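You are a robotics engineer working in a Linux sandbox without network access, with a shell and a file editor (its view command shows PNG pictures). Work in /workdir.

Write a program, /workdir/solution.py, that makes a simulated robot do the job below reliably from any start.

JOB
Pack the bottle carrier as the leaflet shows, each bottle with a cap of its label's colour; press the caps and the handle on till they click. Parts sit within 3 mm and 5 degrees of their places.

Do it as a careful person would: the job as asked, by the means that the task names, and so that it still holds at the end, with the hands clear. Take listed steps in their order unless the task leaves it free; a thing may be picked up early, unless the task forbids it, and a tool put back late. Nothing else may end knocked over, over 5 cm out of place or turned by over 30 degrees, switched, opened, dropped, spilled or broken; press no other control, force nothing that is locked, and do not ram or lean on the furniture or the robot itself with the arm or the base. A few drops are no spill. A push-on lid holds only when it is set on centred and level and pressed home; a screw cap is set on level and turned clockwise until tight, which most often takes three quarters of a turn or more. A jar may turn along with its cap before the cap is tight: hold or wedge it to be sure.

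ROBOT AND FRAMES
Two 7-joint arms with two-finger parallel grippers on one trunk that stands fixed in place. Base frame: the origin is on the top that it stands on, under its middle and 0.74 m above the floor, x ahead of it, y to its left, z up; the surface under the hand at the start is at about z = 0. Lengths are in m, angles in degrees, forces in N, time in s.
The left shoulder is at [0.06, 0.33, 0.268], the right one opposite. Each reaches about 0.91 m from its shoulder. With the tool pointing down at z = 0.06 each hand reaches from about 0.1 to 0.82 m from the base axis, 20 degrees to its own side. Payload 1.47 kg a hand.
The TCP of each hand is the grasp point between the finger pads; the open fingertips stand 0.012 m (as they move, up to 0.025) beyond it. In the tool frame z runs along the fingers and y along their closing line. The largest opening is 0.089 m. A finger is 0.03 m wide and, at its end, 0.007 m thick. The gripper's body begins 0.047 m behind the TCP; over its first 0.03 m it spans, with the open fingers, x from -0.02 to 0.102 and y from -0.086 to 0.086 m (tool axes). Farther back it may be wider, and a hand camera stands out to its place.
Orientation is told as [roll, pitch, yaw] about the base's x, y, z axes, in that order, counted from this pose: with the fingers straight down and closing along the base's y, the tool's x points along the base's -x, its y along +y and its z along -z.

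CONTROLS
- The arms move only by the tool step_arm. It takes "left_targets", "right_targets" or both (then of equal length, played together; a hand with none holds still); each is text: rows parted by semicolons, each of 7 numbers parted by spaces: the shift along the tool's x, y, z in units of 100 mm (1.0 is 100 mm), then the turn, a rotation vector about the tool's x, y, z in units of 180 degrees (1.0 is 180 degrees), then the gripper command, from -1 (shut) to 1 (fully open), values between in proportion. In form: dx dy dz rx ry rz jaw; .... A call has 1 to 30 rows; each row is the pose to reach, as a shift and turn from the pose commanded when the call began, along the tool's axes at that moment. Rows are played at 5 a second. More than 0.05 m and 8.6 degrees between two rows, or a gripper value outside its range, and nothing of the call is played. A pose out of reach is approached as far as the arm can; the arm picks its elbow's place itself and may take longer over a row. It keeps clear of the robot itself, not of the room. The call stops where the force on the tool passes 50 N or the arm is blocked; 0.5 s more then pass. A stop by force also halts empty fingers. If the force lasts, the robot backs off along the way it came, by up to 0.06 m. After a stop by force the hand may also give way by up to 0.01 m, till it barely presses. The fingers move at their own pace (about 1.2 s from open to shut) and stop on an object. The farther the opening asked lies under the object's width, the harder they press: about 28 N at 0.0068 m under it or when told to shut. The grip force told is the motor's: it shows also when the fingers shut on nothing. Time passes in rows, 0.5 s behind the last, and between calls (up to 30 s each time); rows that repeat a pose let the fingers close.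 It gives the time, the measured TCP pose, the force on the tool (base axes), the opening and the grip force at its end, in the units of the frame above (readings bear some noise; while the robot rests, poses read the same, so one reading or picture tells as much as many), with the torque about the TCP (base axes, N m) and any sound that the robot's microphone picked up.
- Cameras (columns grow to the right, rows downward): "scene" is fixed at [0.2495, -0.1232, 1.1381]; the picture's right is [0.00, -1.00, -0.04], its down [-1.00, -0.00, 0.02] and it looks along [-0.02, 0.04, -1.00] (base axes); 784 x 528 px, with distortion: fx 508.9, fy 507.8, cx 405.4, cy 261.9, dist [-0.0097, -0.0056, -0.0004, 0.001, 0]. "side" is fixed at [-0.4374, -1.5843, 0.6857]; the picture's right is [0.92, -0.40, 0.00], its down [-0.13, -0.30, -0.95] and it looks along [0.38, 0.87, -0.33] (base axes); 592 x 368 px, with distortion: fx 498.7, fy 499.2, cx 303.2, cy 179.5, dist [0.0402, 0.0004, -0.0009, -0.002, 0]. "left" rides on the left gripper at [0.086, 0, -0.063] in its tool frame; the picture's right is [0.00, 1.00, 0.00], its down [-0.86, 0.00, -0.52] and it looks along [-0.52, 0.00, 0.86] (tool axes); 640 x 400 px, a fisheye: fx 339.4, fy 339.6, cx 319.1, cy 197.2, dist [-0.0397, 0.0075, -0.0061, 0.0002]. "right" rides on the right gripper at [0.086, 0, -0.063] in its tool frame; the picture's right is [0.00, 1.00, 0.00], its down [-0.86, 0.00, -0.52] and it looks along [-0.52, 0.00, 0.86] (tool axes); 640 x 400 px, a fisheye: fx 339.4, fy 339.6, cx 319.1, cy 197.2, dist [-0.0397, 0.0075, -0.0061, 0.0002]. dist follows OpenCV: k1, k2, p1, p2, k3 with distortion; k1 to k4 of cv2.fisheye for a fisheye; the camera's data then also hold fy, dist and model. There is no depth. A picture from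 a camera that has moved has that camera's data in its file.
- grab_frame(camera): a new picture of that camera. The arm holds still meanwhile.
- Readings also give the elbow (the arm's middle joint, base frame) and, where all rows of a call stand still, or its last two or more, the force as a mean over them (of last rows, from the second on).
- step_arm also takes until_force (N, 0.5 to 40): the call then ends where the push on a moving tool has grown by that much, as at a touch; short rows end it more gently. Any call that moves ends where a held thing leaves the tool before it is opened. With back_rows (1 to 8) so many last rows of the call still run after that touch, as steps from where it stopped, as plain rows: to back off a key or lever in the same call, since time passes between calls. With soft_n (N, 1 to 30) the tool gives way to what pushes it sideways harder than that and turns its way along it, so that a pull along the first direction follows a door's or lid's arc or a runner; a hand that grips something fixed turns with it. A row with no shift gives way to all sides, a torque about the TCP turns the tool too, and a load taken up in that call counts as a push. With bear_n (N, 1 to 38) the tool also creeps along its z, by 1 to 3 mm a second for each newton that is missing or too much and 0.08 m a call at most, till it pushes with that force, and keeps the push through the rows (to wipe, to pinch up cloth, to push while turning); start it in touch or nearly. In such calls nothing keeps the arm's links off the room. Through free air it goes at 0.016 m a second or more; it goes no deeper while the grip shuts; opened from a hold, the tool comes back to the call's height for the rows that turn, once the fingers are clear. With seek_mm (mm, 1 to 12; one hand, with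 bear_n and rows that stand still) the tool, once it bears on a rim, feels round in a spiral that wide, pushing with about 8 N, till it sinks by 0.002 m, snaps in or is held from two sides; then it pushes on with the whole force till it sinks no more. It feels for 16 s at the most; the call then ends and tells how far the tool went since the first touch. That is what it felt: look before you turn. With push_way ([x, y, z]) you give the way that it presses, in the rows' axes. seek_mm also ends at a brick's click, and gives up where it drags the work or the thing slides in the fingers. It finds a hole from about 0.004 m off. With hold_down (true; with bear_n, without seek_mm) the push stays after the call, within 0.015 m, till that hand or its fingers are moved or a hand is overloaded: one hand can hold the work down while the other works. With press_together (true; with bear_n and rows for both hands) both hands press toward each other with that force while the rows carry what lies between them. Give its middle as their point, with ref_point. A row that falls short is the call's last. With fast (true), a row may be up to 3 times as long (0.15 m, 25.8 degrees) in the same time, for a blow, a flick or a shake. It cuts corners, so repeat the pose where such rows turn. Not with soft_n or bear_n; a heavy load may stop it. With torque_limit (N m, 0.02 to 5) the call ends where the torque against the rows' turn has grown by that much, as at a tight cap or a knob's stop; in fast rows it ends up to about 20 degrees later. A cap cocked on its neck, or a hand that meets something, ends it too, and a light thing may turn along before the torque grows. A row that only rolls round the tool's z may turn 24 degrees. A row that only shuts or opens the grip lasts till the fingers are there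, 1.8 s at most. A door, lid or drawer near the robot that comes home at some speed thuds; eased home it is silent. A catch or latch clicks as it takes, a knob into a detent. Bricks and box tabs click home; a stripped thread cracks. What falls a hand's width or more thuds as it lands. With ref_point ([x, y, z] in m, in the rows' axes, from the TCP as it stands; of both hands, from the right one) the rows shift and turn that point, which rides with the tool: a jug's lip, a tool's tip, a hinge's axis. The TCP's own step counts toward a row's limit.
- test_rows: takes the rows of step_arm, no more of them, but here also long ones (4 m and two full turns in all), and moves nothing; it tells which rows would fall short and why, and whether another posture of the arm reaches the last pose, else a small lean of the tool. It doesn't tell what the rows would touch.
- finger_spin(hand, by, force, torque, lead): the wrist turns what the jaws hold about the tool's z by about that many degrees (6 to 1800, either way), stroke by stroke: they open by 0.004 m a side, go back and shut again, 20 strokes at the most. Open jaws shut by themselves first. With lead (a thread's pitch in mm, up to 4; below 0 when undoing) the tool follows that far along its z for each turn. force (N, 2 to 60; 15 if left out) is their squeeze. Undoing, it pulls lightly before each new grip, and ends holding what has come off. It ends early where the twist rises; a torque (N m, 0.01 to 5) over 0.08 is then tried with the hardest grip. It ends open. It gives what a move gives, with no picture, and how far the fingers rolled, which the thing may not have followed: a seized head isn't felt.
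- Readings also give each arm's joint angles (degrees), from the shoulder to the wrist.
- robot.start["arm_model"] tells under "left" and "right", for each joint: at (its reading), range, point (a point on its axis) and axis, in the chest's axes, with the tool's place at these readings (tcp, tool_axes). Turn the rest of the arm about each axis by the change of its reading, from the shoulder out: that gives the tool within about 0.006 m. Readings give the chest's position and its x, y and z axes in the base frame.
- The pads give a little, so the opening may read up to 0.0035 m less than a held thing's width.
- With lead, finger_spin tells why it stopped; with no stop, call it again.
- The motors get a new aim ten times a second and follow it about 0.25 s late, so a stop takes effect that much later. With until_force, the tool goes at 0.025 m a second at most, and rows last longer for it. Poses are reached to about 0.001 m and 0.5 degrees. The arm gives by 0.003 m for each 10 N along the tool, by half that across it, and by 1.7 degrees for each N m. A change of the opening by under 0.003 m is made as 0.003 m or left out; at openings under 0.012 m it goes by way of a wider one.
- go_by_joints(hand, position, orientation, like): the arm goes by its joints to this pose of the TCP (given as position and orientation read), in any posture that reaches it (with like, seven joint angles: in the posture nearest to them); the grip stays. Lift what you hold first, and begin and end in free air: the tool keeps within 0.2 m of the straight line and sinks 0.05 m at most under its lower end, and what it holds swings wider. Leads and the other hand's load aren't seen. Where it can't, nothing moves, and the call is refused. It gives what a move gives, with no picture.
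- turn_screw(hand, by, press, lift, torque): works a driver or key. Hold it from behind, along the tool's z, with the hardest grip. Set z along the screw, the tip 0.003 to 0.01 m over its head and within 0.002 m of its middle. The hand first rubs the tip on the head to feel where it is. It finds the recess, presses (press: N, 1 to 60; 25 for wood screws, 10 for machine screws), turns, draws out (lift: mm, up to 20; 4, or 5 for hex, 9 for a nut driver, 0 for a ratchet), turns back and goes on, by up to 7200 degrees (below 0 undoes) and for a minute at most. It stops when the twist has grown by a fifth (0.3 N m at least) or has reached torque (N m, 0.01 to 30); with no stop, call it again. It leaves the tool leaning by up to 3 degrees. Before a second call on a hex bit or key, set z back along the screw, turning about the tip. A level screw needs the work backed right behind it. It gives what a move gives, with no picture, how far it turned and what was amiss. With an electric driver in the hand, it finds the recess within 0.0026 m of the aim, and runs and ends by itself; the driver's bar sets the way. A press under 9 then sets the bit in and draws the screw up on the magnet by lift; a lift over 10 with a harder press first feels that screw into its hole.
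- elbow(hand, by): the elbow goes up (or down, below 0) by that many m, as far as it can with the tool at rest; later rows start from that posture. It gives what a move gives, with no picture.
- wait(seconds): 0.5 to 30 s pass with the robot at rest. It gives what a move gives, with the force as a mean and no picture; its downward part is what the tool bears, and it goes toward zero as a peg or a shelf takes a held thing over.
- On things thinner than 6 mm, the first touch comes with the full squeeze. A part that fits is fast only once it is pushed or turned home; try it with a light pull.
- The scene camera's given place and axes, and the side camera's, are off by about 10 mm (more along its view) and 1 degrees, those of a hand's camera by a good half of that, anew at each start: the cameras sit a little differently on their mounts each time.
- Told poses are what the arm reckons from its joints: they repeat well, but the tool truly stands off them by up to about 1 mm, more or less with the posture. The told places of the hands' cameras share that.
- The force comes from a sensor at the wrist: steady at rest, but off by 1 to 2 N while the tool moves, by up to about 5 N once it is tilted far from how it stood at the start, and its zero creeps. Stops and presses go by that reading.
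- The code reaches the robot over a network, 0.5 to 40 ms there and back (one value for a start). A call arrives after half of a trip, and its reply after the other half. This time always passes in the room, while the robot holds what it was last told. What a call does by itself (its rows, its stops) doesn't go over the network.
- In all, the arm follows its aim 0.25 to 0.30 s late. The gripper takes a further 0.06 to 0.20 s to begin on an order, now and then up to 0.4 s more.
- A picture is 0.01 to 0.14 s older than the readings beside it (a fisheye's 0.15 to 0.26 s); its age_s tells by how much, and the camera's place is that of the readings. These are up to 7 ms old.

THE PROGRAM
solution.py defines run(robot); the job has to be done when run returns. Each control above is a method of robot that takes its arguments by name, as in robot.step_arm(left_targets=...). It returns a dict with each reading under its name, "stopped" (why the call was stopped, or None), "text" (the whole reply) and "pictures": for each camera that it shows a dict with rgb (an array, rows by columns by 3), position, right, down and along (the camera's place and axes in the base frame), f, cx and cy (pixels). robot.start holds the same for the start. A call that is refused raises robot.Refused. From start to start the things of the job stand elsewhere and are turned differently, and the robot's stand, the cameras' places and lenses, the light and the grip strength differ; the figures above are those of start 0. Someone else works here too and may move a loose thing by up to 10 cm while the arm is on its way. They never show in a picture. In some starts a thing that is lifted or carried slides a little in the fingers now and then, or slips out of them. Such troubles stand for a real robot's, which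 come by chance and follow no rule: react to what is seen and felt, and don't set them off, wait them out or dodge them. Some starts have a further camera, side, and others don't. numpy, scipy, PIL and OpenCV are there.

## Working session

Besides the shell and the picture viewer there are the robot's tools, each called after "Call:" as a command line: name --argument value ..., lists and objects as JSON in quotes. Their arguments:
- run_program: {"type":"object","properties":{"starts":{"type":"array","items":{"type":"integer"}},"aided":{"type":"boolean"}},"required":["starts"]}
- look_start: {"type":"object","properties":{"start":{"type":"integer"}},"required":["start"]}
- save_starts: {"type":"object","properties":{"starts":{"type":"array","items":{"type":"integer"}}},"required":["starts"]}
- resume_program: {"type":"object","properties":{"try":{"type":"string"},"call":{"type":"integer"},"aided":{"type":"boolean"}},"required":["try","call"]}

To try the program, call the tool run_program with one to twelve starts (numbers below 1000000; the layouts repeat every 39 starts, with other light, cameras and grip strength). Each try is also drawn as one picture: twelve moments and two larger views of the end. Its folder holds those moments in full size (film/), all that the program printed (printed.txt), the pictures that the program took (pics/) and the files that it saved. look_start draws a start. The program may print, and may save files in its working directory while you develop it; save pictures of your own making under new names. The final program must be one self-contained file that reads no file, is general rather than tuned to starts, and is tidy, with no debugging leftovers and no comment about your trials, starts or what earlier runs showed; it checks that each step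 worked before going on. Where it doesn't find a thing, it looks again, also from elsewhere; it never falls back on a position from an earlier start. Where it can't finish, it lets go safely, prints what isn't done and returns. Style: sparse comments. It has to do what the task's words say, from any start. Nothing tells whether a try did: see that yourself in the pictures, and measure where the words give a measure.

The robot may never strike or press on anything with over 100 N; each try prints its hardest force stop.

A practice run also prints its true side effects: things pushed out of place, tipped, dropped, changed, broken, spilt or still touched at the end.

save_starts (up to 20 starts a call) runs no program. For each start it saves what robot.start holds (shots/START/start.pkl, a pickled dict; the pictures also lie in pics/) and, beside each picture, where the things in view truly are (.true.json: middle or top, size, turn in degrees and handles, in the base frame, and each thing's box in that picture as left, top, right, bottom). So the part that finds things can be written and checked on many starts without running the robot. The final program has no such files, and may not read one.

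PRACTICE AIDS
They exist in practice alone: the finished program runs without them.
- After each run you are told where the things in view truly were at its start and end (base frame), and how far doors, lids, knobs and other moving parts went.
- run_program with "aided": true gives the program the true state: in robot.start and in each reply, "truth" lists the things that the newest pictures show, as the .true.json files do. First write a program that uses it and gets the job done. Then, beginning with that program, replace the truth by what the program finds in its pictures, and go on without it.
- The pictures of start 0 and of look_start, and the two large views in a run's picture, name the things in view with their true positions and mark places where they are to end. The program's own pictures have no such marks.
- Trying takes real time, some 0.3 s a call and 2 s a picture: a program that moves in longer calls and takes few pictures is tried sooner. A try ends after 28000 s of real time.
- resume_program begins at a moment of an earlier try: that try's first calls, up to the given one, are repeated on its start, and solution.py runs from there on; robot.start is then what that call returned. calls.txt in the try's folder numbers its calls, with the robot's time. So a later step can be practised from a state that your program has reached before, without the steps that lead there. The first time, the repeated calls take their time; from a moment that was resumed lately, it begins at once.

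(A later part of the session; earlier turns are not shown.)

Call:
run_program --starts '[39,40,41,42,43,44,45,46,47,48,49,50]'

```text
start 39: the program ran to its end; ended at 788 s after 560 calls; force stops 0; side effects: none; picture: runs/044_start39/film.png
truly, at the start (base frame, m): wooden bottle carrier middle [0.333, -0.14, 0.089], turned 115.0 degrees; long divider middle [0.435, -0.385, 0.038], turned -90.0 degrees; short divider middle [0.355, -0.385, 0.038], turned -90.0 degrees; short divider middle [0.395, -0.385, 0.038], turned -90.0 degrees; oil bottle middle [0.118, -0.092, 0.063], turned -134.0 degrees; oil bottle middle [0.196, -0.065, 0.063], turned 6.0 degrees; vinegar bottle middle [0.063, 0.208, 0.063], turned -114.0 degrees; vinegar bottle middle [0.228, 0.316, 0.063], turned -30.0 degrees; must bottle middle [0.236, 0.08, 0.063], turned -143.0 degrees; must bottle middle [0.113, 0.086, 0.063], turned 110.0 degrees; green bottle cap middle [0.183, -0.474, 0.014], turned -101.0 degrees; green bottle cap middle [0.374, -0.472, 0.014], turned -118.0 degrees; red bottle cap middle [0.227, -0.407, 0.014], turned -15.0 degrees; red bottle cap middle [0.164, -0.373, 0.014], turned 82.0 degrees; blue bottle cap middle [0.174, -0.262, 0.014], turned 7.0 degrees; blue bottle cap middle [0.301, -0.447, 0.014], turned -113.0 degrees
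truly, at the end (base frame, m): wooden bottle carrier middle [0.335, -0.139, 0.089], turned 116.0 degrees; long divider middle [0.335, -0.139, 0.038], turned 116.0 degrees; short divider middle [0.324, -0.117, 0.038], turned 26.0 degrees; short divider middle [0.345, -0.161, 0.038], turned 26.0 degrees; oil bottle middle [0.291, -0.105, 0.071], turned -129.0 degrees; oil bottle middle [0.336, -0.085, 0.071], turned -73.0 degrees; vinegar bottle middle [0.357, -0.128, 0.071], turned -6.0 degrees; vinegar bottle middle [0.313, -0.149, 0.071], turned -109.0 degrees; must bottle middle [0.378, -0.172, 0.071], turned -131.0 degrees; must bottle middle [0.335, -0.194, 0.071], turned 151.0 degrees; green bottle cap middle [0.158, -0.402, 0.012], turned -139.0 degrees; green bottle cap middle [0.291, -0.105, 0.124], turned -33.0 degrees; red bottle cap middle [0.227, -0.407, 0.014], turned -15.0 degrees; red bottle cap middle [0.164, -0.372, 0.014], turned 82.0 degrees; blue bottle cap middle [0.174, -0.262, 0.014], turned 7.0 degrees; blue bottle cap middle [0.301, -0.447, 0.014], turned -113.0 degrees
green bottle: the right arm stopped: stopped in row 4 (right hand): the held thing left the tool; the commanded pose is now the me
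green bottle: it fell
green bottle: the right arm stopped: stopped in row 4 (right hand): the held thing left the tool; the commanded pose is now the me
green bottle: it fell
green cap: the right arm stopped: stopped in row 4 (right hand): the held thing left the tool; the commanded pose is now the measu
green cap: it fell
green cap: no hand can take the green cap
green cap: no hand can take the green cap
green cap: no hand can take the green cap
green cap: no hand can take the green cap
green cap: no hand can take the green cap
green cap: no hand can take the green cap
green cap: no hand can take the green cap
green cap: no hand can take the green cap
Stopped: the green cap could not be packed
Not done: green cap, red cap, red cap, blue cap, blue cap, handle

start 40: the program ran to its end; ended at 980 s after 637 calls; force stops 0; side effects: none; picture: runs/044_start40/film.png
truly, at the start (base frame, m): wooden bottle carrier middle [0.202, -0.163, 0.089], turned -10.0 degrees; long divider middle [0.383, -0.329, 0.038], turned -63.0 degrees; short divider middle [0.312, -0.365, 0.038], turned -63.0 degrees; short divider middle [0.347, -0.347, 0.038], turned -63.0 degrees; oil bottle middle [0.413, 0.184, 0.063], turned 135.0 degrees; oil bottle middle [0.332, 0.41, 0.063], turned -76.0 degrees; vinegar bottle middle [0.164, -0.015, 0.063], turned 87.0 degrees; vinegar bottle middle [0.373, -0.032, 0.063], turned -90.0 degrees; must bottle middle [0.25, 0.173, 0.063], turned -23.0 degrees; must bottle middle [0.28, -0.015, 0.063], turned 148.0 degrees; green bottle cap middle [0.223, -0.306, 0.014], turned 161.0 degrees; green bottle cap middle [0.068, -0.197, 0.014], turned -44.0 degrees; red bottle cap middle [0.429, -0.101, 0.014], turned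 -67.0 degrees; red bottle cap middle [0.453, -0.206, 0.014], turned 56.0 degrees; blue bottle cap middle [0.414, -0.15, 0.014], turned -154.0 degrees; blue bottle cap middle [0.491, -0.31, 0.014], turned 44.0 degrees
truly, at the end (base frame, m): wooden bottle carrier middle [0.204, -0.161, 0.089], turned -10.0 degrees; long divider middle [0.204, -0.161, 0.038], turned 170.0 degrees; short divider middle [0.18, -0.157, 0.038], turned 80.0 degrees; short divider middle [0.228, -0.165, 0.038], turned 80.0 degrees; oil bottle middle [0.151, -0.177, 0.071], turned -129.0 degrees; oil bottle middle [0.16, -0.129, 0.071], turned 4.0 degrees; vinegar bottle middle [0.208, -0.137, 0.071], turned 92.0 degrees; vinegar bottle middle [0.2, -0.185, 0.071], turned -160.0 degrees; must bottle middle [0.256, -0.146, 0.071], turned -33.0 degrees; must bottle middle [0.248, -0.193, 0.071], turned 108.0 degrees; green bottle cap middle [0.151, -0.177, 0.124], turned 108.0 degrees; green bottle cap middle [0.16, -0.129, 0.124], turned -56.0 degrees; red bottle cap middle [0.208, -0.137, 0.124], turned -75.0 degrees; red bottle cap middle [0.2, -0.185, 0.124], turned 76.0 degrees; blue bottle cap middle [0.256, -0.146, 0.124], turned -179.0 degrees; blue bottle cap middle [0.248, -0.193, 0.124], turned 79.0 degrees
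The carrier is packed.

start 41: the program ran to its end; ended at 971 s after 635 calls; force stops 0; side effects: none; picture: runs/044_start41/film.png
truly, at the start (base frame, m): wooden bottle carrier middle [0.229, -0.234, 0.089], turned 179.0 degrees; long divider middle [0.407, -0.417, 0.038], turned -116.0 degrees; short divider middle [0.335, -0.382, 0.038], turned -116.0 degrees; short divider middle [0.371, -0.4, 0.038], turned -116.0 degrees; oil bottle middle [0.102, 0.12, 0.063], turned 87.0 degrees; oil bottle middle [0.295, 0.03, 0.063], turned -43.0 degrees; vinegar bottle middle [0.284, 0.15, 0.063], turned -50.0 degrees; vinegar bottle middle [0.056, -0.088, 0.063], turned 115.0 degrees; must bottle middle [0.377, -0.168, 0.063], turned -58.0 degrees; must bottle middle [0.487, 0.03, 0.063], turned 46.0 degrees; green bottle cap middle [0.203, -0.374, 0.014], turned -151.0 degrees; green bottle cap middle [0.322, -0.548, 0.014], turned 81.0 degrees; red bottle cap middle [0.128, -0.608, 0.014], turned 119.0 degrees; red bottle cap middle [0.296, -0.494, 0.014], turned -100.0 degrees; blue bottle cap middle [0.251, -0.347, 0.014], turned -101.0 degrees; blue bottle cap middle [0.392, -0.611, 0.014], turned -178.0 degrees
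truly, at the end (base frame, m): wooden bottle carrier middle [0.229, -0.232, 0.089], turned -180.0 degrees; long divider middle [0.229, -0.232, 0.038], turned -180.0 degrees; short divider middle [0.205, -0.232, 0.038], turned -90.0 degrees; short divider middle [0.253, -0.231, 0.038], turned -90.0 degrees; oil bottle middle [0.181, -0.207, 0.071], turned 118.0 degrees; oil bottle middle [0.181, -0.256, 0.071], turned -118.0 degrees; vinegar bottle middle [0.23, -0.255, 0.071], turned -124.0 degrees; vinegar bottle middle [0.23, -0.207, 0.071], turned 71.0 degrees; must bottle middle [0.279, -0.256, 0.071], turned -58.0 degrees; must bottle middle [0.278, -0.206, 0.071], turned -13.0 degrees; green bottle cap middle [0.181, -0.207, 0.124], turned -90.0 degrees; green bottle cap middle [0.181, -0.256, 0.124], turned 141.0 degrees; red bottle cap middle [0.23, -0.207, 0.124], turned -102.0 degrees; red bottle cap middle [0.23, -0.255, 0.124], turned -55.0 degrees; blue bottle cap middle [0.278, -0.206, 0.124], turned 79.0 degrees; blue bottle cap middle [0.279, -0.256, 0.124], turned -118.0 degrees
red cap: the red cap is not where it was
The carrier is packed.

start 42: the program ran to its end; ended at 935 s after 614 calls; force stops 0; side effects: none; picture: runs/044_start42/film.png
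truly, at the start (base frame, m): wooden bottle carrier middle [0.394, 0.28, 0.089], turned 77.0 degrees; long divider middle [0.352, 0.029, 0.038], turned -95.0 degrees; short divider middle [0.272, 0.035, 0.038], turned -95.0 degrees; short divider middle [0.312, 0.032, 0.038], turned -95.0 degrees; oil bottle middle [0.228, 0.444, 0.063], turned -115.0 degrees; oil bottle middle [0.242, 0.608, 0.063], turned -58.0 degrees; vinegar bottle middle [0.265, 0.245, 0.063], turned -21.0 degrees; vinegar bottle middle [0.501, 0.505, 0.063], turned -135.0 degrees; must bottle middle [0.145, 0.456, 0.063], turned -169.0 degrees; must bottle middle [0.078, 0.568, 0.063], turned -147.0 degrees; green bottle cap middle [0.222, 0.141, 0.014], turned 25.0 degrees; green bottle cap middle [0.163, 0.184, 0.014], turned -106.0 degrees; red bottle cap middle [0.134, 0.067, 0.014], turned -92.0 degrees; red bottle cap middle [0.144, -0.042, 0.014], turned -60.0 degrees; blue bottle cap middle [0.393, -0.113, 0.014], turned 5.0 degrees; blue bottle cap middle [0.35, -0.169, 0.014], turned 164.0 degrees
truly, at the end (base frame, m): wooden bottle carrier middle [0.396, 0.279, 0.089], turned 77.0 degrees; long divider middle [0.396, 0.279, 0.038], turned -103.0 degrees; short divider middle [0.402, 0.303, 0.038], turned -13.0 degrees; short divider middle [0.391, 0.255, 0.038], turned -13.0 degrees; oil bottle middle [0.432, 0.32, 0.071], turned 156.0 degrees; oil bottle middle [0.384, 0.333, 0.071], turned -71.0 degrees; vinegar bottle middle [0.419, 0.274, 0.071], turned -35.0 degrees; vinegar bottle middle [0.373, 0.284, 0.071], turned -57.0 degrees; must bottle middle [0.41, 0.225, 0.071], turned 162.0 degrees; must bottle middle [0.361, 0.237, 0.071], turned 51.0 degrees; green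 bottle cap middle [0.384, 0.332, 0.124], turned 103.0 degrees; green bottle cap middle [0.432, 0.32, 0.124], turned -90.0 degrees; red bottle cap middle [0.373, 0.284, 0.124], turned -13.0 degrees; red bottle cap middle [0.419, 0.274, 0.124], turned -28.0 degrees; blue bottle cap middle [0.41, 0.225, 0.124], turned 97.0 degrees; blue bottle cap middle [0.361, 0.237, 0.124], turned 166.0 degrees
green cap: the green cap is not where it was
The carrier is packed.

start 43: the program ran to its end; ended at 1003 s after 657 calls; force stops 0; side effects: none; picture: runs/044_start43/film.png
truly, at the start (base frame, m): wooden bottle carrier middle [0.308, -0.093, 0.089], turned -89.0 degrees; long divider middle [0.344, -0.293, 0.038], turned -94.0 degrees; short divider middle [0.264, -0.287, 0.038], turned -94.0 degrees; short divider middle [0.304, -0.29, 0.038], turned -94.0 degrees; oil bottle middle [0.226, 0.155, 0.063], turned -72.0 degrees; oil bottle middle [0.459, -0.002, 0.063], turned 156.0 degrees; vinegar bottle middle [0.34, 0.288, 0.063], turned -83.0 degrees; vinegar bottle middle [0.272, 0.048, 0.063], turned -57.0 degrees; must bottle middle [0.105, 0.227, 0.063], turned -169.0 degrees; must bottle middle [0.209, 0.363, 0.063], turned -164.0 degrees; green bottle cap middle [0.204, -0.34, 0.014], turned 149.0 degrees; green bottle cap middle [0.381, -0.422, 0.014], turned -128.0 degrees; red bottle cap middle [0.471, -0.331, 0.014], turned 178.0 degrees; red bottle cap middle [0.181, -0.009, 0.014], turned -170.0 degrees; blue bottle cap middle [0.151, -0.198, 0.014], turned 101.0 degrees; blue bottle cap middle [0.415, -0.171, 0.014], turned 113.0 degrees
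truly, at the end (base frame, m): wooden bottle carrier middle [0.31, -0.091, 0.089], turned -90.0 degrees; long divider middle [0.31, -0.091, 0.038], turned -90.0 degrees; short divider middle [0.31, -0.115, 0.038], turned 0.0 degrees; short divider middle [0.31, -0.066, 0.038], turned 0.0 degrees; oil bottle middle [0.335, -0.041, 0.071], turned -102.0 degrees; oil bottle middle [0.285, -0.042, 0.071], turned 171.0 degrees; vinegar bottle middle [0.335, -0.09, 0.071], turned -114.0 degrees; vinegar bottle middle [0.286, -0.09, 0.071], turned -41.0 degrees; must bottle middle [0.335, -0.138, 0.071], turned -50.0 degrees; must bottle middle [0.286, -0.14, 0.071], turned 122.0 degrees; green bottle cap middle [0.335, -0.041, 0.124], turned 118.0 degrees; green bottle cap middle [0.285, -0.042, 0.124], turned -65.0 degrees; red bottle cap middle [0.286, -0.09, 0.124], turned -135.0 degrees; red bottle cap middle [0.335, -0.09, 0.124], turned -170.0 degrees; blue bottle cap middle [0.335, -0.138, 0.124], turned 111.0 degrees; blue bottle cap middle [0.286, -0.14, 0.124], turned 178.0 degrees
The carrier is packed.

start 44: the program ran to its end; ended at 949 s after 623 calls; force stops 0; side effects: none; picture: runs/044_start44/film.png
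truly, at the start (base frame, m): wooden bottle carrier middle [0.235, 0.076, 0.089], turned -177.0 degrees; long divider middle [0.36, -0.197, 0.038], turned -71.0 degrees; short divider middle [0.284, -0.223, 0.038], turned -71.0 degrees; short divider middle [0.322, -0.21, 0.038], turned -71.0 degrees; oil bottle middle [0.408, 0.449, 0.063], turned -47.0 degrees; oil bottle middle [0.466, 0.346, 0.063], turned -177.0 degrees; vinegar bottle middle [0.228, 0.441, 0.063], turned 131.0 degrees; vinegar bottle middle [0.463, 0.246, 0.063], turned -80.0 degrees; must bottle middle [0.273, 0.318, 0.063], turned 54.0 degrees; must bottle middle [0.117, 0.199, 0.063], turned -154.0 degrees; green bottle cap middle [0.182, -0.037, 0.014], turned 171.0 degrees; green bottle cap middle [0.408, 0.143, 0.014], turned 24.0 degrees; red bottle cap middle [0.3, -0.34, 0.014], turned -145.0 degrees; red bottle cap middle [0.31, -0.047, 0.014], turned -59.0 degrees; blue bottle cap middle [0.131, -0.204, 0.014], turned -158.0 degrees; blue bottle cap middle [0.086, -0.053, 0.014], turned 139.0 degrees
truly, at the end (base frame, m): wooden bottle carrier middle [0.235, 0.074, 0.089], turned -177.0 degrees; long divider middle [0.235, 0.074, 0.038], turned -177.0 degrees; short divider middle [0.211, 0.073, 0.038], turned -87.0 degrees; short divider middle [0.26, 0.076, 0.038], turned -87.0 degrees; oil bottle middle [0.285, 0.052, 0.071], turned 167.0 degrees; oil bottle middle [0.282, 0.102, 0.071], turned 156.0 degrees; vinegar bottle middle [0.237, 0.05, 0.071], turned 14.0 degrees; vinegar bottle middle [0.235, 0.098, 0.071], turned -48.0 degrees; must bottle middle [0.186, 0.096, 0.071], turned -91.0 degrees; must bottle middle [0.188, 0.047, 0.071], turned -147.0 degrees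; green bottle cap middle [0.285, 0.052, 0.124], turned -141.0 degrees; green bottle cap middle [0.282, 0.102, 0.124], turned -16.0 degrees; red bottle cap middle [0.237, 0.05, 0.124], turned -97.0 degrees; red bottle cap middle [0.235, 0.098, 0.124], turned -43.0 degrees; blue bottle cap middle [0.188, 0.047, 0.124], turned 130.0 degrees; blue bottle cap middle [0.186, 0.096, 0.124], turned -156.0 degrees
The carrier is packed.

start 45: the program ran to its end; ended at 911 s after 588 calls; force stops 0; side effects: none; picture: runs/044_start45/film.png
truly, at the start (base frame, m): wooden bottle carrier middle [0.248, -0.024, 0.089], turned -89.0 degrees; long divider middle [0.413, -0.223, 0.038], turned -90.0 degrees; short divider middle [0.333, -0.222, 0.038], turned -90.0 degrees; short divider middle [0.373, -0.222, 0.038], turned -90.0 degrees; oil bottle middle [0.191, 0.201, 0.063], turned 179.0 degrees; oil bottle middle [0.564, 0.306, 0.063], turned -56.0 degrees; vinegar bottle middle [0.218, 0.402, 0.063], turned 101.0 degrees; vinegar bottle middle [0.417, 0.22, 0.063], turned 57.0 degrees; must bottle middle [0.339, 0.183, 0.063], turned -73.0 degrees; must bottle middle [0.03, 0.159, 0.063], turned 63.0 degrees; green bottle cap middle [0.467, -0.005, 0.014], turned -131.0 degrees; green bottle cap middle [0.251, -0.214, 0.014], turned -133.0 degrees; red bottle cap middle [0.274, -0.259, 0.014], turned 84.0 degrees; red bottle cap middle [0.355, 0.094, 0.014], turned -105.0 degrees; blue bottle cap middle [0.182, -0.163, 0.014], turned -179.0 degrees; blue bottle cap middle [0.49, -0.244, 0.014], turned 128.0 degrees
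truly, at the end (base frame, m): wooden bottle carrier middle [0.251, -0.024, 0.089], turned -88.0 degrees; long divider middle [0.251, -0.024, 0.038], turned -88.0 degrees; short divider middle [0.25, 0.0, 0.038], turned -178.0 degrees; short divider middle [0.252, -0.049, 0.038], turned -178.0 degrees; oil bottle middle [0.226, 0.023, 0.071], turned 117.0 degrees; oil bottle middle [0.274, 0.026, 0.071], turned 153.0 degrees; vinegar bottle middle [0.276, -0.023, 0.071], turned 27.0 degrees; vinegar bottle middle [0.227, -0.026, 0.071], turned -31.0 degrees; must bottle middle [0.228, -0.075, 0.071], turned -102.0 degrees; must bottle middle [0.278, -0.072, 0.071], turned -165.0 degrees; green bottle cap middle [0.225, 0.023, 0.124], turned -145.0 degrees; green bottle cap middle [0.274, 0.026, 0.124], turned -12.0 degrees; red bottle cap middle [0.276, -0.023, 0.124], turned 119.0 degrees; red bottle cap middle [0.227, -0.026, 0.124], turned -103.0 degrees; blue bottle cap middle [0.278, -0.072, 0.124], turned 119.0 degrees; blue bottle cap middle [0.228, -0.075, 0.124], turned -172.0 degrees
The carrier is packed.

start 46: the program ran to its end; ended at 970 s after 641 calls; force stops 0; side effects: none; picture: runs/044_start46/film.png
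truly, at the start (base frame, m): wooden bottle carrier middle [0.32, 0.093, 0.089], turned -95.0 degrees; long divider middle [0.465, -0.107, 0.038], turned -103.0 degrees; short divider middle [0.387, -0.09, 0.038], turned -103.0 degrees; short divider middle [0.426, -0.099, 0.038], turned -103.0 degrees; oil bottle middle [0.083, 0.151, 0.063], turned -172.0 degrees; oil bottle middle [0.204, 0.393, 0.063], turned -99.0 degrees; vinegar bottle middle [0.353, 0.286, 0.063], turned 168.0 degrees; vinegar bottle middle [0.45, 0.283, 0.063], turned 178.0 degrees; must bottle middle [0.282, 0.331, 0.063], turned -179.0 degrees; must bottle middle [0.146, 0.463, 0.063], turned 153.0 degrees; green bottle cap middle [0.214, 0.012, 0.014], turned 146.0 degrees; green bottle cap middle [0.426, 0.0, 0.014], turned 36.0 degrees; red bottle cap middle [0.184, 0.149, 0.014], turned 149.0 degrees; red bottle cap middle [0.222, 0.221, 0.014], turned 23.0 degrees; blue bottle cap middle [0.374, -0.268, 0.014], turned 73.0 degrees; blue bottle cap middle [0.217, -0.149, 0.014], turned 89.0 degrees
truly, at the end (base frame, m): wooden bottle carrier middle [0.321, 0.093, 0.089], turned -96.0 degrees; long divider middle [0.321, 0.093, 0.038], turned -96.0 degrees; short divider middle [0.324, 0.117, 0.038], turned 174.0 degrees; short divider middle [0.319, 0.069, 0.038], turned 174.0 degrees; oil bottle middle [0.303, 0.143, 0.071], turned 152.0 degrees; oil bottle middle [0.351, 0.14, 0.071], turned 180.0 degrees; vinegar bottle middle [0.297, 0.095, 0.071], turned 71.0 degrees; vinegar bottle middle [0.346, 0.09, 0.071], turned 127.0 degrees; must bottle middle [0.292, 0.046, 0.071], turned 114.0 degrees; must bottle middle [0.341, 0.042, 0.071], turned 133.0 degrees; green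 bottle cap middle [0.351, 0.14, 0.124], turned -108.0 degrees; green bottle cap middle [0.303, 0.143, 0.124], turned -12.0 degrees; red bottle cap middle [0.297, 0.095, 0.124], turned 173.0 degrees; red bottle cap middle [0.345, 0.09, 0.124], turned -21.0 degrees; blue bottle cap middle [0.292, 0.046, 0.124], turned 126.0 degrees; blue bottle cap middle [0.341, 0.042, 0.124], turned 82.0 degrees
short divider: the right arm stopped: stopped in row 5 (right hand): the held thing left the tool; the commanded pose is now the m
short divider: it fell
The carrier is packed.

start 47: the program ran to its end; ended at 903 s after 601 calls; force stops 0; side effects: none; picture: runs/044_start47/film.png
truly, at the start (base frame, m): wooden bottle carrier middle [0.301, 0.067, 0.089], turned -93.0 degrees; long divider middle [0.369, -0.18, 0.038], turned -84.0 degrees; short divider middle [0.289, -0.187, 0.038], turned -84.0 degrees; short divider middle [0.329, -0.184, 0.038], turned -84.0 degrees; oil bottle middle [0.44, 0.072, 0.063], turned -154.0 degrees; oil bottle middle [0.288, 0.448, 0.063], turned -138.0 degrees; vinegar bottle middle [0.18, 0.263, 0.063], turned -118.0 degrees; vinegar bottle middle [0.226, 0.339, 0.063], turned -112.0 degrees; must bottle middle [0.317, 0.273, 0.063], turned 117.0 degrees; must bottle middle [0.157, 0.041, 0.063], turned 148.0 degrees; green bottle cap middle [0.415, -0.058, 0.014], turned -2.0 degrees; green bottle cap middle [0.247, -0.092, 0.014], turned -17.0 degrees; red bottle cap middle [0.346, -0.303, 0.014], turned 176.0 degrees; red bottle cap middle [0.08, 0.027, 0.014], turned -180.0 degrees; blue bottle cap middle [0.11, -0.2, 0.014], turned -9.0 degrees; blue bottle cap middle [0.461, -0.035, 0.014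], turned 97.0 degrees
truly, at the end (base frame, m): wooden bottle carrier middle [0.303, 0.068, 0.089], turned -93.0 degrees; long divider middle [0.303, 0.068, 0.038], turned -93.0 degrees; short divider middle [0.304, 0.092, 0.038], turned -3.0 degrees; short divider middle [0.302, 0.043, 0.038], turned 177.0 degrees; oil bottle middle [0.281, 0.117, 0.071], turned -142.0 degrees; oil bottle middle [0.331, 0.114, 0.071], turned 144.0 degrees; vinegar bottle middle [0.328, 0.066, 0.071], turned -136.0 degrees; vinegar bottle middle [0.278, 0.068, 0.071], turned 126.0 degrees; must bottle middle [0.276, 0.02, 0.071], turned 68.0 degrees; must bottle middle [0.323, 0.017, 0.071], turned 116.0 degrees; green bottle cap middle [0.331, 0.114, 0.124], turned -22.0 degrees; green bottle cap middle [0.281, 0.117, 0.124], turned -36.0 degrees; red bottle cap middle [0.278, 0.068, 0.124], turned -127.0 degrees; red bottle cap middle [0.328, 0.066, 0.124], turned -153.0 degrees; blue bottle cap middle [0.323, 0.017, 0.124], turned -27.0 degrees; blue bottle cap middle [0.276, 0.02, 0.124], turned 108.0 degrees
The carrier is packed.

start 48: the program ran to its end; ended at 1056 s after 698 calls; force stops 0; side effects: none; picture: runs/044_start48/film.png
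truly, at the start (base frame, m): wooden bottle carrier middle [0.167, 0.04, 0.089], turned -174.0 degrees; long divider middle [0.371, -0.225, 0.038], turned -94.0 degrees; short divider middle [0.291, -0.219, 0.038], turned -94.0 degrees; short divider middle [0.331, -0.222, 0.038], turned -94.0 degrees; oil bottle middle [0.21, 0.29, 0.063], turned -90.0 degrees; oil bottle middle [0.228, 0.423, 0.063], turned -180.0 degrees; vinegar bottle middle [0.457, 0.294, 0.063], turned -130.0 degrees; vinegar bottle middle [0.232, -0.075, 0.063], turned 44.0 degrees; must bottle middle [0.309, -0.04, 0.063], turned -147.0 degrees; must bottle middle [0.178, 0.164, 0.063], turned -72.0 degrees; green bottle cap middle [0.223, -0.281, 0.014], turned 9.0 degrees; green bottle cap middle [0.34, -0.102, 0.014], turned -6.0 degrees; red bottle cap middle [0.173, -0.324, 0.014], turned -179.0 degrees; red bottle cap middle [0.161, -0.138, 0.014], turned 82.0 degrees; blue bottle cap middle [0.416, -0.017, 0.014], turned -160.0 degrees; blue bottle cap middle [0.359, -0.352, 0.014], turned 142.0 degrees
truly, at the end (base frame, m): wooden bottle carrier middle [0.171, 0.039, 0.089], turned -174.0 degrees; long divider middle [0.171, 0.039, 0.038], turned -174.0 degrees; short divider middle [0.147, 0.036, 0.038], turned -84.0 degrees; short divider middle [0.195, 0.042, 0.038], turned -84.0 degrees; oil bottle middle [0.222, 0.021, 0.071], turned 156.0 degrees; oil bottle middle [0.217, 0.069, 0.071], turned 126.0 degrees; vinegar bottle middle [0.169, 0.064, 0.071], turned -107.0 degrees; vinegar bottle middle [0.173, 0.015, 0.071], turned 20.0 degrees; must bottle middle [0.12, 0.058, 0.071], turned 130.0 degrees; must bottle middle [0.125, 0.009, 0.071], turned -51.0 degrees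; green bottle cap middle [0.222, 0.021, 0.124], turned 44.0 degrees; green bottle cap middle [0.217, 0.069, 0.124], turned 6.0 degrees; red bottle cap middle [0.173, 0.015, 0.124], turned 174.0 degrees; red bottle cap middle [0.169, 0.064, 0.124], turned 59.0 degrees; blue bottle cap middle [0.125, 0.009, 0.124], turned 161.0 degrees; blue bottle cap middle [0.12, 0.058, 0.124], turned 164.0 degrees
short divider: the short divider sticks
green cap: the green cap is not where it was
The carrier is packed.

start 49: the program ran to its end; ended at 614 s after 425 calls; force stops 0; side effects: none; picture: runs/044_start49/film.png
truly, at the start (base frame, m): wooden bottle carrier middle [0.575, -0.057, 0.089], turned -75.0 degrees; long divider middle [0.756, 0.134, 0.038], turned -25.0 degrees; short divider middle [0.723, 0.061, 0.038], turned -25.0 degrees; short divider middle [0.74, 0.098, 0.038], turned -25.0 degrees; oil bottle middle [0.334, -0.205, 0.063], turned -29.0 degrees; oil bottle middle [0.27, 0.171, 0.063], turned -80.0 degrees; vinegar bottle middle [0.136, -0.01, 0.063], turned 97.0 degrees; vinegar bottle middle [0.528, -0.205, 0.063], turned -7.0 degrees; must bottle middle [0.453, 0.152, 0.063], turned 166.0 degrees; must bottle middle [0.432, 0.081, 0.063], turned 140.0 degrees; green bottle cap middle [0.842, 0.209, 0.014], turned 139.0 degrees; green bottle cap middle [0.415, 0.002, 0.014], turned 128.0 degrees; red bottle cap middle [0.699, 0.004, 0.014], turned 140.0 degrees; red bottle cap middle [0.792, -0.17, 0.014], turned -43.0 degrees; blue bottle cap middle [0.721, -0.059, 0.014], turned 112.0 degrees; blue bottle cap middle [0.73, -0.151, 0.014], turned 29.0 degrees
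truly, at the end (base frame, m): wooden bottle carrier middle [0.579, -0.06, 0.089], turned -76.0 degrees; long divider middle [0.579, -0.06, 0.038], turned -76.0 degrees; short divider middle [0.573, -0.036, 0.038], turned 14.0 degrees; short divider middle [0.585, -0.083, 0.038], turned 14.0 degrees; oil bottle middle [0.543, -0.019, 0.071], turned 16.0 degrees; oil bottle middle [0.27, 0.171, 0.063], turned -80.0 degrees; vinegar bottle middle [0.136, -0.01, 0.063], turned 97.0 degrees; vinegar bottle middle [0.528, -0.205, 0.063], turned -7.0 degrees; must bottle middle [0.453, 0.152, 0.063], turned 166.0 degrees; must bottle middle [0.432, 0.081, 0.063], turned 140.0 degrees; green bottle cap middle [0.842, 0.209, 0.014], turned 139.0 degrees; green bottle cap middle [0.415, 0.002, 0.014], turned 128.0 degrees; red bottle cap middle [0.699, 0.004, 0.014], turned 140.0 degrees; red bottle cap middle [0.792, -0.17, 0.014], turned -43.0 degrees; blue bottle cap middle [0.721, -0.059, 0.014], turned 112.0 degrees; blue bottle cap middle [0.73, -0.151, 0.014], turned 29.0 degrees
short divider: the short divider sticks
short divider: the short divider sticks
short divider: the short divider sticks
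green bottle: the left arm stopped: stopped in row 3 (left hand): the arm was blocked; the commanded pose is now the measured one
green bottle: the left arm stopped: stopped in row 2 (left hand): the arm was blocked (forearm on something outside); the commande
green bottle: the left arm stopped: stopped in row 2 (left hand): the arm was blocked (forearm on something outside); the commande
green bottle: the left arm stopped: stopped in row 2 (left hand): the arm was blocked (forearm on something outside); the commande
green bottle: the left arm stopped: stopped in row 2 (left hand): the arm was blocked (forearm on something outside); the commande
green bottle: the left arm stopped: stopped in row 2 (left hand): the arm was blocked (forearm on something outside); the commande
green bottle: the left arm stopped: stopped in row 2 (left hand): the arm was blocked (forearm on something outside); the commande
green bottle: the left arm stopped: stopped in row 3 (left hand): the arm was blocked (forearm on something outside); the commande
green bottle: the left arm stopped: stopped in row 2 (left hand): the arm was blocked (forearm on something outside); the commande
Stopped: the green bottle could not be packed
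Not done: green bottle, red bottle, red bottle, blue bottle, blue bottle, green cap, green cap, red cap, red cap, blue cap, blue c

start 50: the program ran to its end; ended at 994 s after 659 calls; force stops 0; side effects: none; picture: runs/044_start50/film.png
truly, at the start (base frame, m): wooden bottle carrier middle [0.295, 0.15, 0.089], turned -90.0 degrees; long divider middle [0.451, -0.106, 0.038], turned -93.0 degrees; short divider middle [0.371, -0.102, 0.038], turned -93.0 degrees; short divider middle [0.411, -0.104, 0.038], turned -93.0 degrees; oil bottle middle [0.394, 0.108, 0.063], turned 112.0 degrees; oil bottle middle [0.16, 0.415, 0.063], turned 48.0 degrees; vinegar bottle middle [0.278, 0.283, 0.063], turned 7.0 degrees; vinegar bottle middle [0.395, 0.217, 0.063], turned 173.0 degrees; must bottle middle [0.235, 0.352, 0.063], turned -33.0 degrees; must bottle middle [0.277, 0.478, 0.063], turned -167.0 degrees; green bottle cap middle [0.144, -0.166, 0.014], turned 175.0 degrees; green bottle cap middle [0.192, 0.126, 0.014], turned 133.0 degrees; red bottle cap middle [0.21, -0.099, 0.014], turned 175.0 degrees; red bottle cap middle [0.087, -0.024, 0.014], turned -56.0 degrees; blue bottle cap middle [0.335, -0.028, 0.014], turned 62.0 degrees; blue bottle cap middle [0.363, -0.223, 0.014], turned -20.0 degrees
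truly, at the end (base frame, m): wooden bottle carrier middle [0.296, 0.15, 0.089], turned -89.0 degrees; long divider middle [0.296, 0.15, 0.038], turned -89.0 degrees; short divider middle [0.296, 0.174, 0.038], turned 1.0 degrees; short divider middle [0.296, 0.125, 0.038], turned -179.0 degrees; oil bottle middle [0.271, 0.199, 0.071], turned -171.0 degrees; oil bottle middle [0.32, 0.198, 0.071], turned -42.0 degrees; vinegar bottle middle [0.321, 0.15, 0.071], turned 54.0 degrees; vinegar bottle middle [0.272, 0.149, 0.071], turned 84.0 degrees; must bottle middle [0.322, 0.102, 0.071], turned 12.0 degrees; must bottle middle [0.272, 0.101, 0.071], turned 106.0 degrees; green bottle cap middle [0.32, 0.198, 0.124], turned 84.0 degrees; green bottle cap middle [0.271, 0.199, 0.124], turned -137.0 degrees; red bottle cap middle [0.272, 0.149, 0.124], turned 174.0 degrees; red bottle cap middle [0.321, 0.15, 0.124], turned -40.0 degrees; blue bottle cap middle [0.272, 0.101, 0.124], turned 93.0 degrees; blue bottle cap middle [0.322, 0.102, 0.124], turned 15.0 degrees
The carrier is packed.
```

```bash
cd /workdir && grep -vE "check_load|measure carrier|grip 0\.0|grip 0 0.0 |\] see " runs/044_start49/log.txt | sed -n '8,100p' | cut -c1-150
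```

```text
[82 t116 p17] measure long divider [ 1.25  0.37  0.01  0.01  0.01 -0.12]
[85 t120 p17] grip 0 0.0048 26.6
[85 t120 p17] slot ('long', 0.04) False
[91 t126 p18]    end 0.2
[95 t133 p19] go_to_seat [  0.67 -38.62   0.16 -36.47  29.81]
[98 t138 p19]    rim -1.0 at [-8.97 20.03 64.84] rot [-0.    0.19  0.1 ] F [-0.51  0.03  0.9 ] M [-0.   -0.01 -0.01]
[101 t141 p19]    rim 1.0 at [ 8.63 20.23 64.74] rot [-0.    0.09  0.1 ] F [ 0.58 -0.16  0.8 ] M [0.03 0.03 0.02]
[106 t145 p19]    peck 6.0 at [-1.76  0.2  60.04] rot [-0.1   2.85  0.25] F [ 0.32  0.02 -0.3 ] M [ 0.01  0.02 -0.  ]
[108 t147 p19]    peck 6.5 at [-0.38 -0.56 61.24] rot [-0.1   2.85  0.25] F [-0.37 -0.21  0.2 ] M [ 0.02 -0.01  0.01]
[109 t148 p19]    level 0.0 at [-1.05  0.14 55.88] rot [-0.    0.35  0.2 ] F [ 0.9   0.28 -0.5 ] M [ 0.01 -0.02  0.01]
[110 t150 p19]    down 1.2 at [-0.97  0.14 36.21] rot [-0.18 -0.05  0.1 ] F [-0.17  0.15  0.1 ] M [-0.02  0.01  0.  ]
[118 t166 p19]    height 2.5
[118 t166 p19] pack short divider
[123 t171 p20] go_over ===== short divider left sho(722,62) direct [  0.73 -22.11   0.07  -2.66  20.  ]
[127 t180 p21] measure short divider [ 1.03 -0.3  -0.06  0.   -0.    0.04]
[130 t185 p21] grip 0 0.0048 26.2
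[130 t185 p21] slot ('short', -0.04) False
[135 t191 p22]    end -0.2
[139 t199 p23] go_to_seat [  0.64 -34.21   0.16  49.17  19.8 ]
[142 t203 p23]    rim -1.0 at [-9.21  6.89 67.63] rot [ 0.08  0.01 -0.05] F [-0.13 -0.48  0.2 ] M [ 0.01 -0.01  0.01]
[145 t207 p23]    rim 1.0 at [ 8.66  6.17 64.01] rot [-0.01  0.01 -0.08] F [-0.29  0.08  1.  ] M [ 0.   -0.06 -0.01]
[150 t211 p23]    peck 6.0 at [-1.75  0.12 60.11] rot [0.09 4.02 0.05] F [-0.27 -0.24 -0.2 ] M [ 0.02 -0.04  0.  ]
[152 t213 p23]    peck 6.5 at [ 0.17 -0.65 60.01] rot [0.09 4.12 0.05] F [-0.49 -0.28 -0.5 ] M [-0.01 -0.01  0.  ]
[153 t214 p23]    level 0.0 at [-0.31 -0.76 55.6 ] rot [-0.01 -0.08 -0.08] F [ 0.74 -0.72  0.4 ] M [-0.05 -0.04  0.  ]
[154 t216 p23]    down 1.2 at [-0.6  -0.55 27.27] rot [ 0.18 -0.08 -0.02] F [-0.31  0.39 -0.6 ] M [-0.03 -0.07 -0.01]
[155 t219 p23]    wig 1.2 at [ 0.52 -1.4  26.89] rot [-0.11 -0.28 -0.11] F [-0.08 -0.29  4.  ] M [-0.03 -0.06 -0.02]
[156 t220 p23]    down 1.8 at [-0.09 -0.51 25.6 ] rot [ 0.18  0.02 -0.02] F [-0.28  0.49 -1.7 ] M [-0.01 -0.06 -0.02]
[157 t223 p23]    wig 1.8 at [-0.26 -0.3  25.03] rot [-0.01 -0.18 -0.08] F [ 0.57 -0.57 -0.2 ] M [-0.1  -0.05 -0.03]
[158 t224 p23]    down 2.5 at [ 0.13 -0.2  24.03] rot [ 0.18 -0.18 -0.02] F [ 0.17  0.26 -0.4 ] M [-0.07 -0.06 -0.03]
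[159 t227 p23]    wig 2.5 at [ 0.63 -0.54 23.49] rot [-0.01 -0.28  0.02] F [ 0.07 -0.12 -0.3 ] M [-0.1  -0.15 -0.03]
[160 t228 p23]    down 2.5 at [-0.14 -0.37 19.77] rot [ 0.18 -0.08 -0.02] F [-0.09  0.44 -1.  ] M [-0.07 -0.14 -0.03]
[161 t231 p23]    wig 2.5 at [-0.16 -1.12 17.54] rot [-0.11  0.12  0.09] F [-1.32 -0.68  0.3 ] M [-0.07 -0.23 -0.04]
[161 t231 p23] !! short divider: the short divider sticks
[161 t231 p23] pack short divider
[162 t232 p23] grip 0 0.0048 27.0
[167 t236 p24]    end 0.4
[173 t245 p25] go_to_seat [  0.64 -33.96   0.16  49.02  17.21]
[176 t250 p25]    rim -1.0 at [-8.87  4.55 65.94] rot [-0.1   0.2  -0.05] F [-0.63 -1.18 -0.1 ] M [ 0.06 -0.07  0.03]
[179 t253 p25]    rim 1.0 at [ 9.27  4.36 64.2 ] rot [-0.19  0.1  -0.08] F [ 0.24 -0.27  0.4 ] M [ 0.02 -0.01  0.01]
[184 t257 p25]    peck 6.0 at [-1.06  0.1  60.16] rot [ 0.1   3.95 -0.2 ] F [ 0.22  0.04 -0.1 ] M [ 0.    0.04 -0.  ]
[186 t259 p25]    peck 6.5 at [ 0.68  1.03 60.04] rot [ 0.1   4.05 -0.2 ] F [-0.26  0.59 -0.  ] M [-0.05 -0.04 -0.03]
[187 t260 p25]    level 0.0 at [ 0.48  0.6  54.33] rot [ 0.19 -0.25 -0.17] F [ 0.61 -0.06  0.3 ] M [ 0.03 -0.01  0.01]
[188 t262 p25]    down 1.2 at [ 0.3  -0.22 34.14] rot [ 0.19 -0.25 -0.17] F [ 0.1  -0.03 -1.  ] M [-0.1  -0.09 -0.02]
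[189 t265 p25]    wig 1.2 at [ 0.99  0.18 32.74] rot [-0.   -0.25 -0.12] F [0.15 0.17 3.4 ] M [ 0.03 -0.2  -0.04]
[190 t266 p25]    down 1.8 at [ 0.68  0.44 32.68] rot [ 0.19 -0.15 -0.07] F [-0.09  0.44  1.5 ] M [-0.01 -0.14 -0.01]
[191 t269 p25]    wig 1.8 at [-0.06 -0.5  32.68] rot [ 0.09 -0.15 -0.09] F [-0.6  -1.08  2.2 ] M [ 0.04 -0.18 -0.03]
[192 t270 p25]    down 2.5 at [-0.1  -0.21 32.72] rot [ 0.09 -0.05 -0.09] F [-0.39  0.1   1.4 ] M [ 0.   -0.15 -0.03]
[193 t272 p25]    wig 2.5 at [ 0.62  0.8  32.72] rot [-0.   -0.05 -0.02] F [ 0.44  0.09 -0.4 ] M [-0.05 -0.12 -0.04]
[194 t274 p25]    down 2.5 at [ 0.86  0.18 32.76] rot [-0.    0.05 -0.02] F [-0.34  1.03  0.8 ] M [-0.03 -0.11 -0.01]
[195 t276 p25]    wig 2.5 at [ 0.51 -0.1  32.92] rot [-0.1  -0.05 -0.05] F [-0.08 -0.29 -0.1 ] M [-0.05 -0.14 -0.02]
[195 t276 p25] !! short divider: the short divider sticks
[195 t276 p25] pack short divider
[196 t277 p25] grip 0 0.0048 26.2
[202 t282 p26]    end -0.2
[206 t290 p27] go_to_seat [  0.64 -33.81   0.16  47.13  15.96]
[209 t294 p27]    rim -1.0 at [-7.81  6.09 66.74] rot [ 0.17 -0.32  0.2 ] F [-0.07 -0.7   0.4 ] M [0.05 0.02 0.03]
[212 t298 p27]    rim 1.0 at [10.91  6.38 64.27] rot [ 0.17 -0.32  0.2 ] F [ 0.07 -0.12  1.  ] M [0.03 0.   0.02]
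[216 t301 p27]    peck 6.0 at [-0.08 -0.13 60.14] rot [-0.02  3.82  0.14] F [-0.03  0.32 -0.  ] M [-0.04  0.02 -0.01]
[218 t303 p27]    peck 6.5 at [ 2.53  1.   59.86] rot [-0.02  3.82  0.14] F [ 0.75  0.13 -0.2 ] M [ 0.02 -0.07  0.01]
[219 t305 p27]    level 0.0 at [ 0.85  0.87 54.51] rot [ 0.08 -0.08 -0.33] F [0.5  1.22 0.5 ] M [ 0.02 -0.04 -0.01]
[220 t306 p27]    down 1.2 at [ 0.39  0.28 42.89] rot [-0.02 -0.08 -0.36] F [-0.34  0.29  0.8 ] M [-0.01 -0.08  0.01]
[221 t309 p27]    wig 1.2 at [ 1.58 -0.79 42.05] rot [-0.21 -0.38 -0.31] F [-0.41  0.41  4.  ] M [-0.1  -0.16 -0.02]
[222 t310 p27]    down 1.8 at [ 1.31 -0.62 42.05] rot [-0.21 -0.38 -0.31] F [-0.47  0.63  1.1 ] M [-0.07 -0.05  0.  ]
[223 t313 p27]    wig 1.8 at [ 1.13  0.37 41.51] rot [-0.12 -0.48 -0.28] F [-0.12  0.34  0.1 ] M [-0.08 -0.07 -0.02]
[224 t314 p27]    down 2.5 at [ 1.06  0.39 41.51] rot [-0.21 -0.48 -0.31] F [-0.35  0.7   0.6 ] M [-0.07 -0.05 -0.01]
[225 t317 p27]    wig 2.5 at [ 1.54  0.27 41.61] rot [-0.21 -0.48 -0.31] F [ 0.44 -0.31 -0.5 ] M [-0.06 -0.07  0.01]
[226 t318 p27]    down 2.5 at [ 1.49  0.42 41.26] rot [-0.21 -0.58 -0.31] F [-0.08  0.53  0.3 ] M [-0.06 -0.12 -0.02]
[227 t321 p27]    wig 2.5 at [ 0.72 -0.1  41.65] rot [-0.11 -0.38  0.02] F [ 0.87 -0.21 -0.4 ] M [-0.11 -0.04 -0.04]
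[227 t321 p27] !! short divider: the short divider sticks
[227 t321 p27] pack short divider
[228 t322 p27] grip 0 0.0048 26.5
[235 t330 p28]    end -0.2
[239 t343 p28] set_down sho(290,-70) [  0.48 -58.56   0.27  28.56  14.19]
[248 t355 p28]    elbow right 0.3 [-0.0199, -0.312, 0.5542]
[251 t357 p29] go_over ===== short divider right sho(292,-71) direct [  0.35  44.17   0.06 -74.28  -0.  ]
[255 t367 p30] measure short divider [2.42 0.63 0.08 0.01 0.   0.11]
[258 t371 p30] grip 0 0.0048 26.7
[270 t386 p31]    end -0.3
[274 t393 p32] go_to_seat [  0.62  29.53   0.16 -16.15  -0.2 ]
[277 t398 p32]    rim -1.0 at [-7.68  5.14 64.46] rot [ 0.14  0.32 -0.11] F [0.12 0.07 0.3 ] M [-0.    0.03  0.  ]
[280 t401 p32]    rim 1.0 at [10.6   4.72 64.59] rot [ 0.04 -0.08 -0.31] F [-0.07  0.12  0.7 ] M [0.01 0.01 0.02]
[285 t405 p32]    peck 6.0 at [ 0.11 -0.54 60.23] rot [-0.15  4.12 -0.3 ] F [0.22 0.05 0.1 ] M [-0.01  0.03  0.  ]
[287 t406 p32]    peck 6.5 at [ 1.74  0.2  60.14] rot [-0.15  4.02 -0.3 ] F [0.26 0.25 0.2 ] M [-0.01 -0.05 -0.01]
[288 t407 p32]    level 0.0 at [ 0.56  0.26 54.6 ] rot [ 0.04 -0.08 -0.41] F [ 1.58 -0.27 -0.8 ] M [ 0.02 -0.04 -0.01]
[289 t411 p32]    down 1.2 at [ 0.98 -0.03  4.62] rot [-0.06  0.02 -0.31] F [-0.92  0.01  0.2 ] M [ 0.   -0.16 -0.01]
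[297 t426 p32]    height 2.9
[297 t426 p32] pack short divider
[309 t444 p33] go_over ===== short divider left sho(741,97) direct [  0.74 -19.06   0.07  -5.8   30.  ]
[313 t455 p34] measure short divider [-2.89  0.25 -0.03  0.   -0.   -0.04]
[316 t459 p34] grip 0 0.0048 26.2
[316 t459 p34] slot ('short', 0.0) False
[322 t466 p35]    end -0.1
[326 t475 p36] go_to_seat [  0.68 -36.76   0.16  49.61  29.8 ]
```

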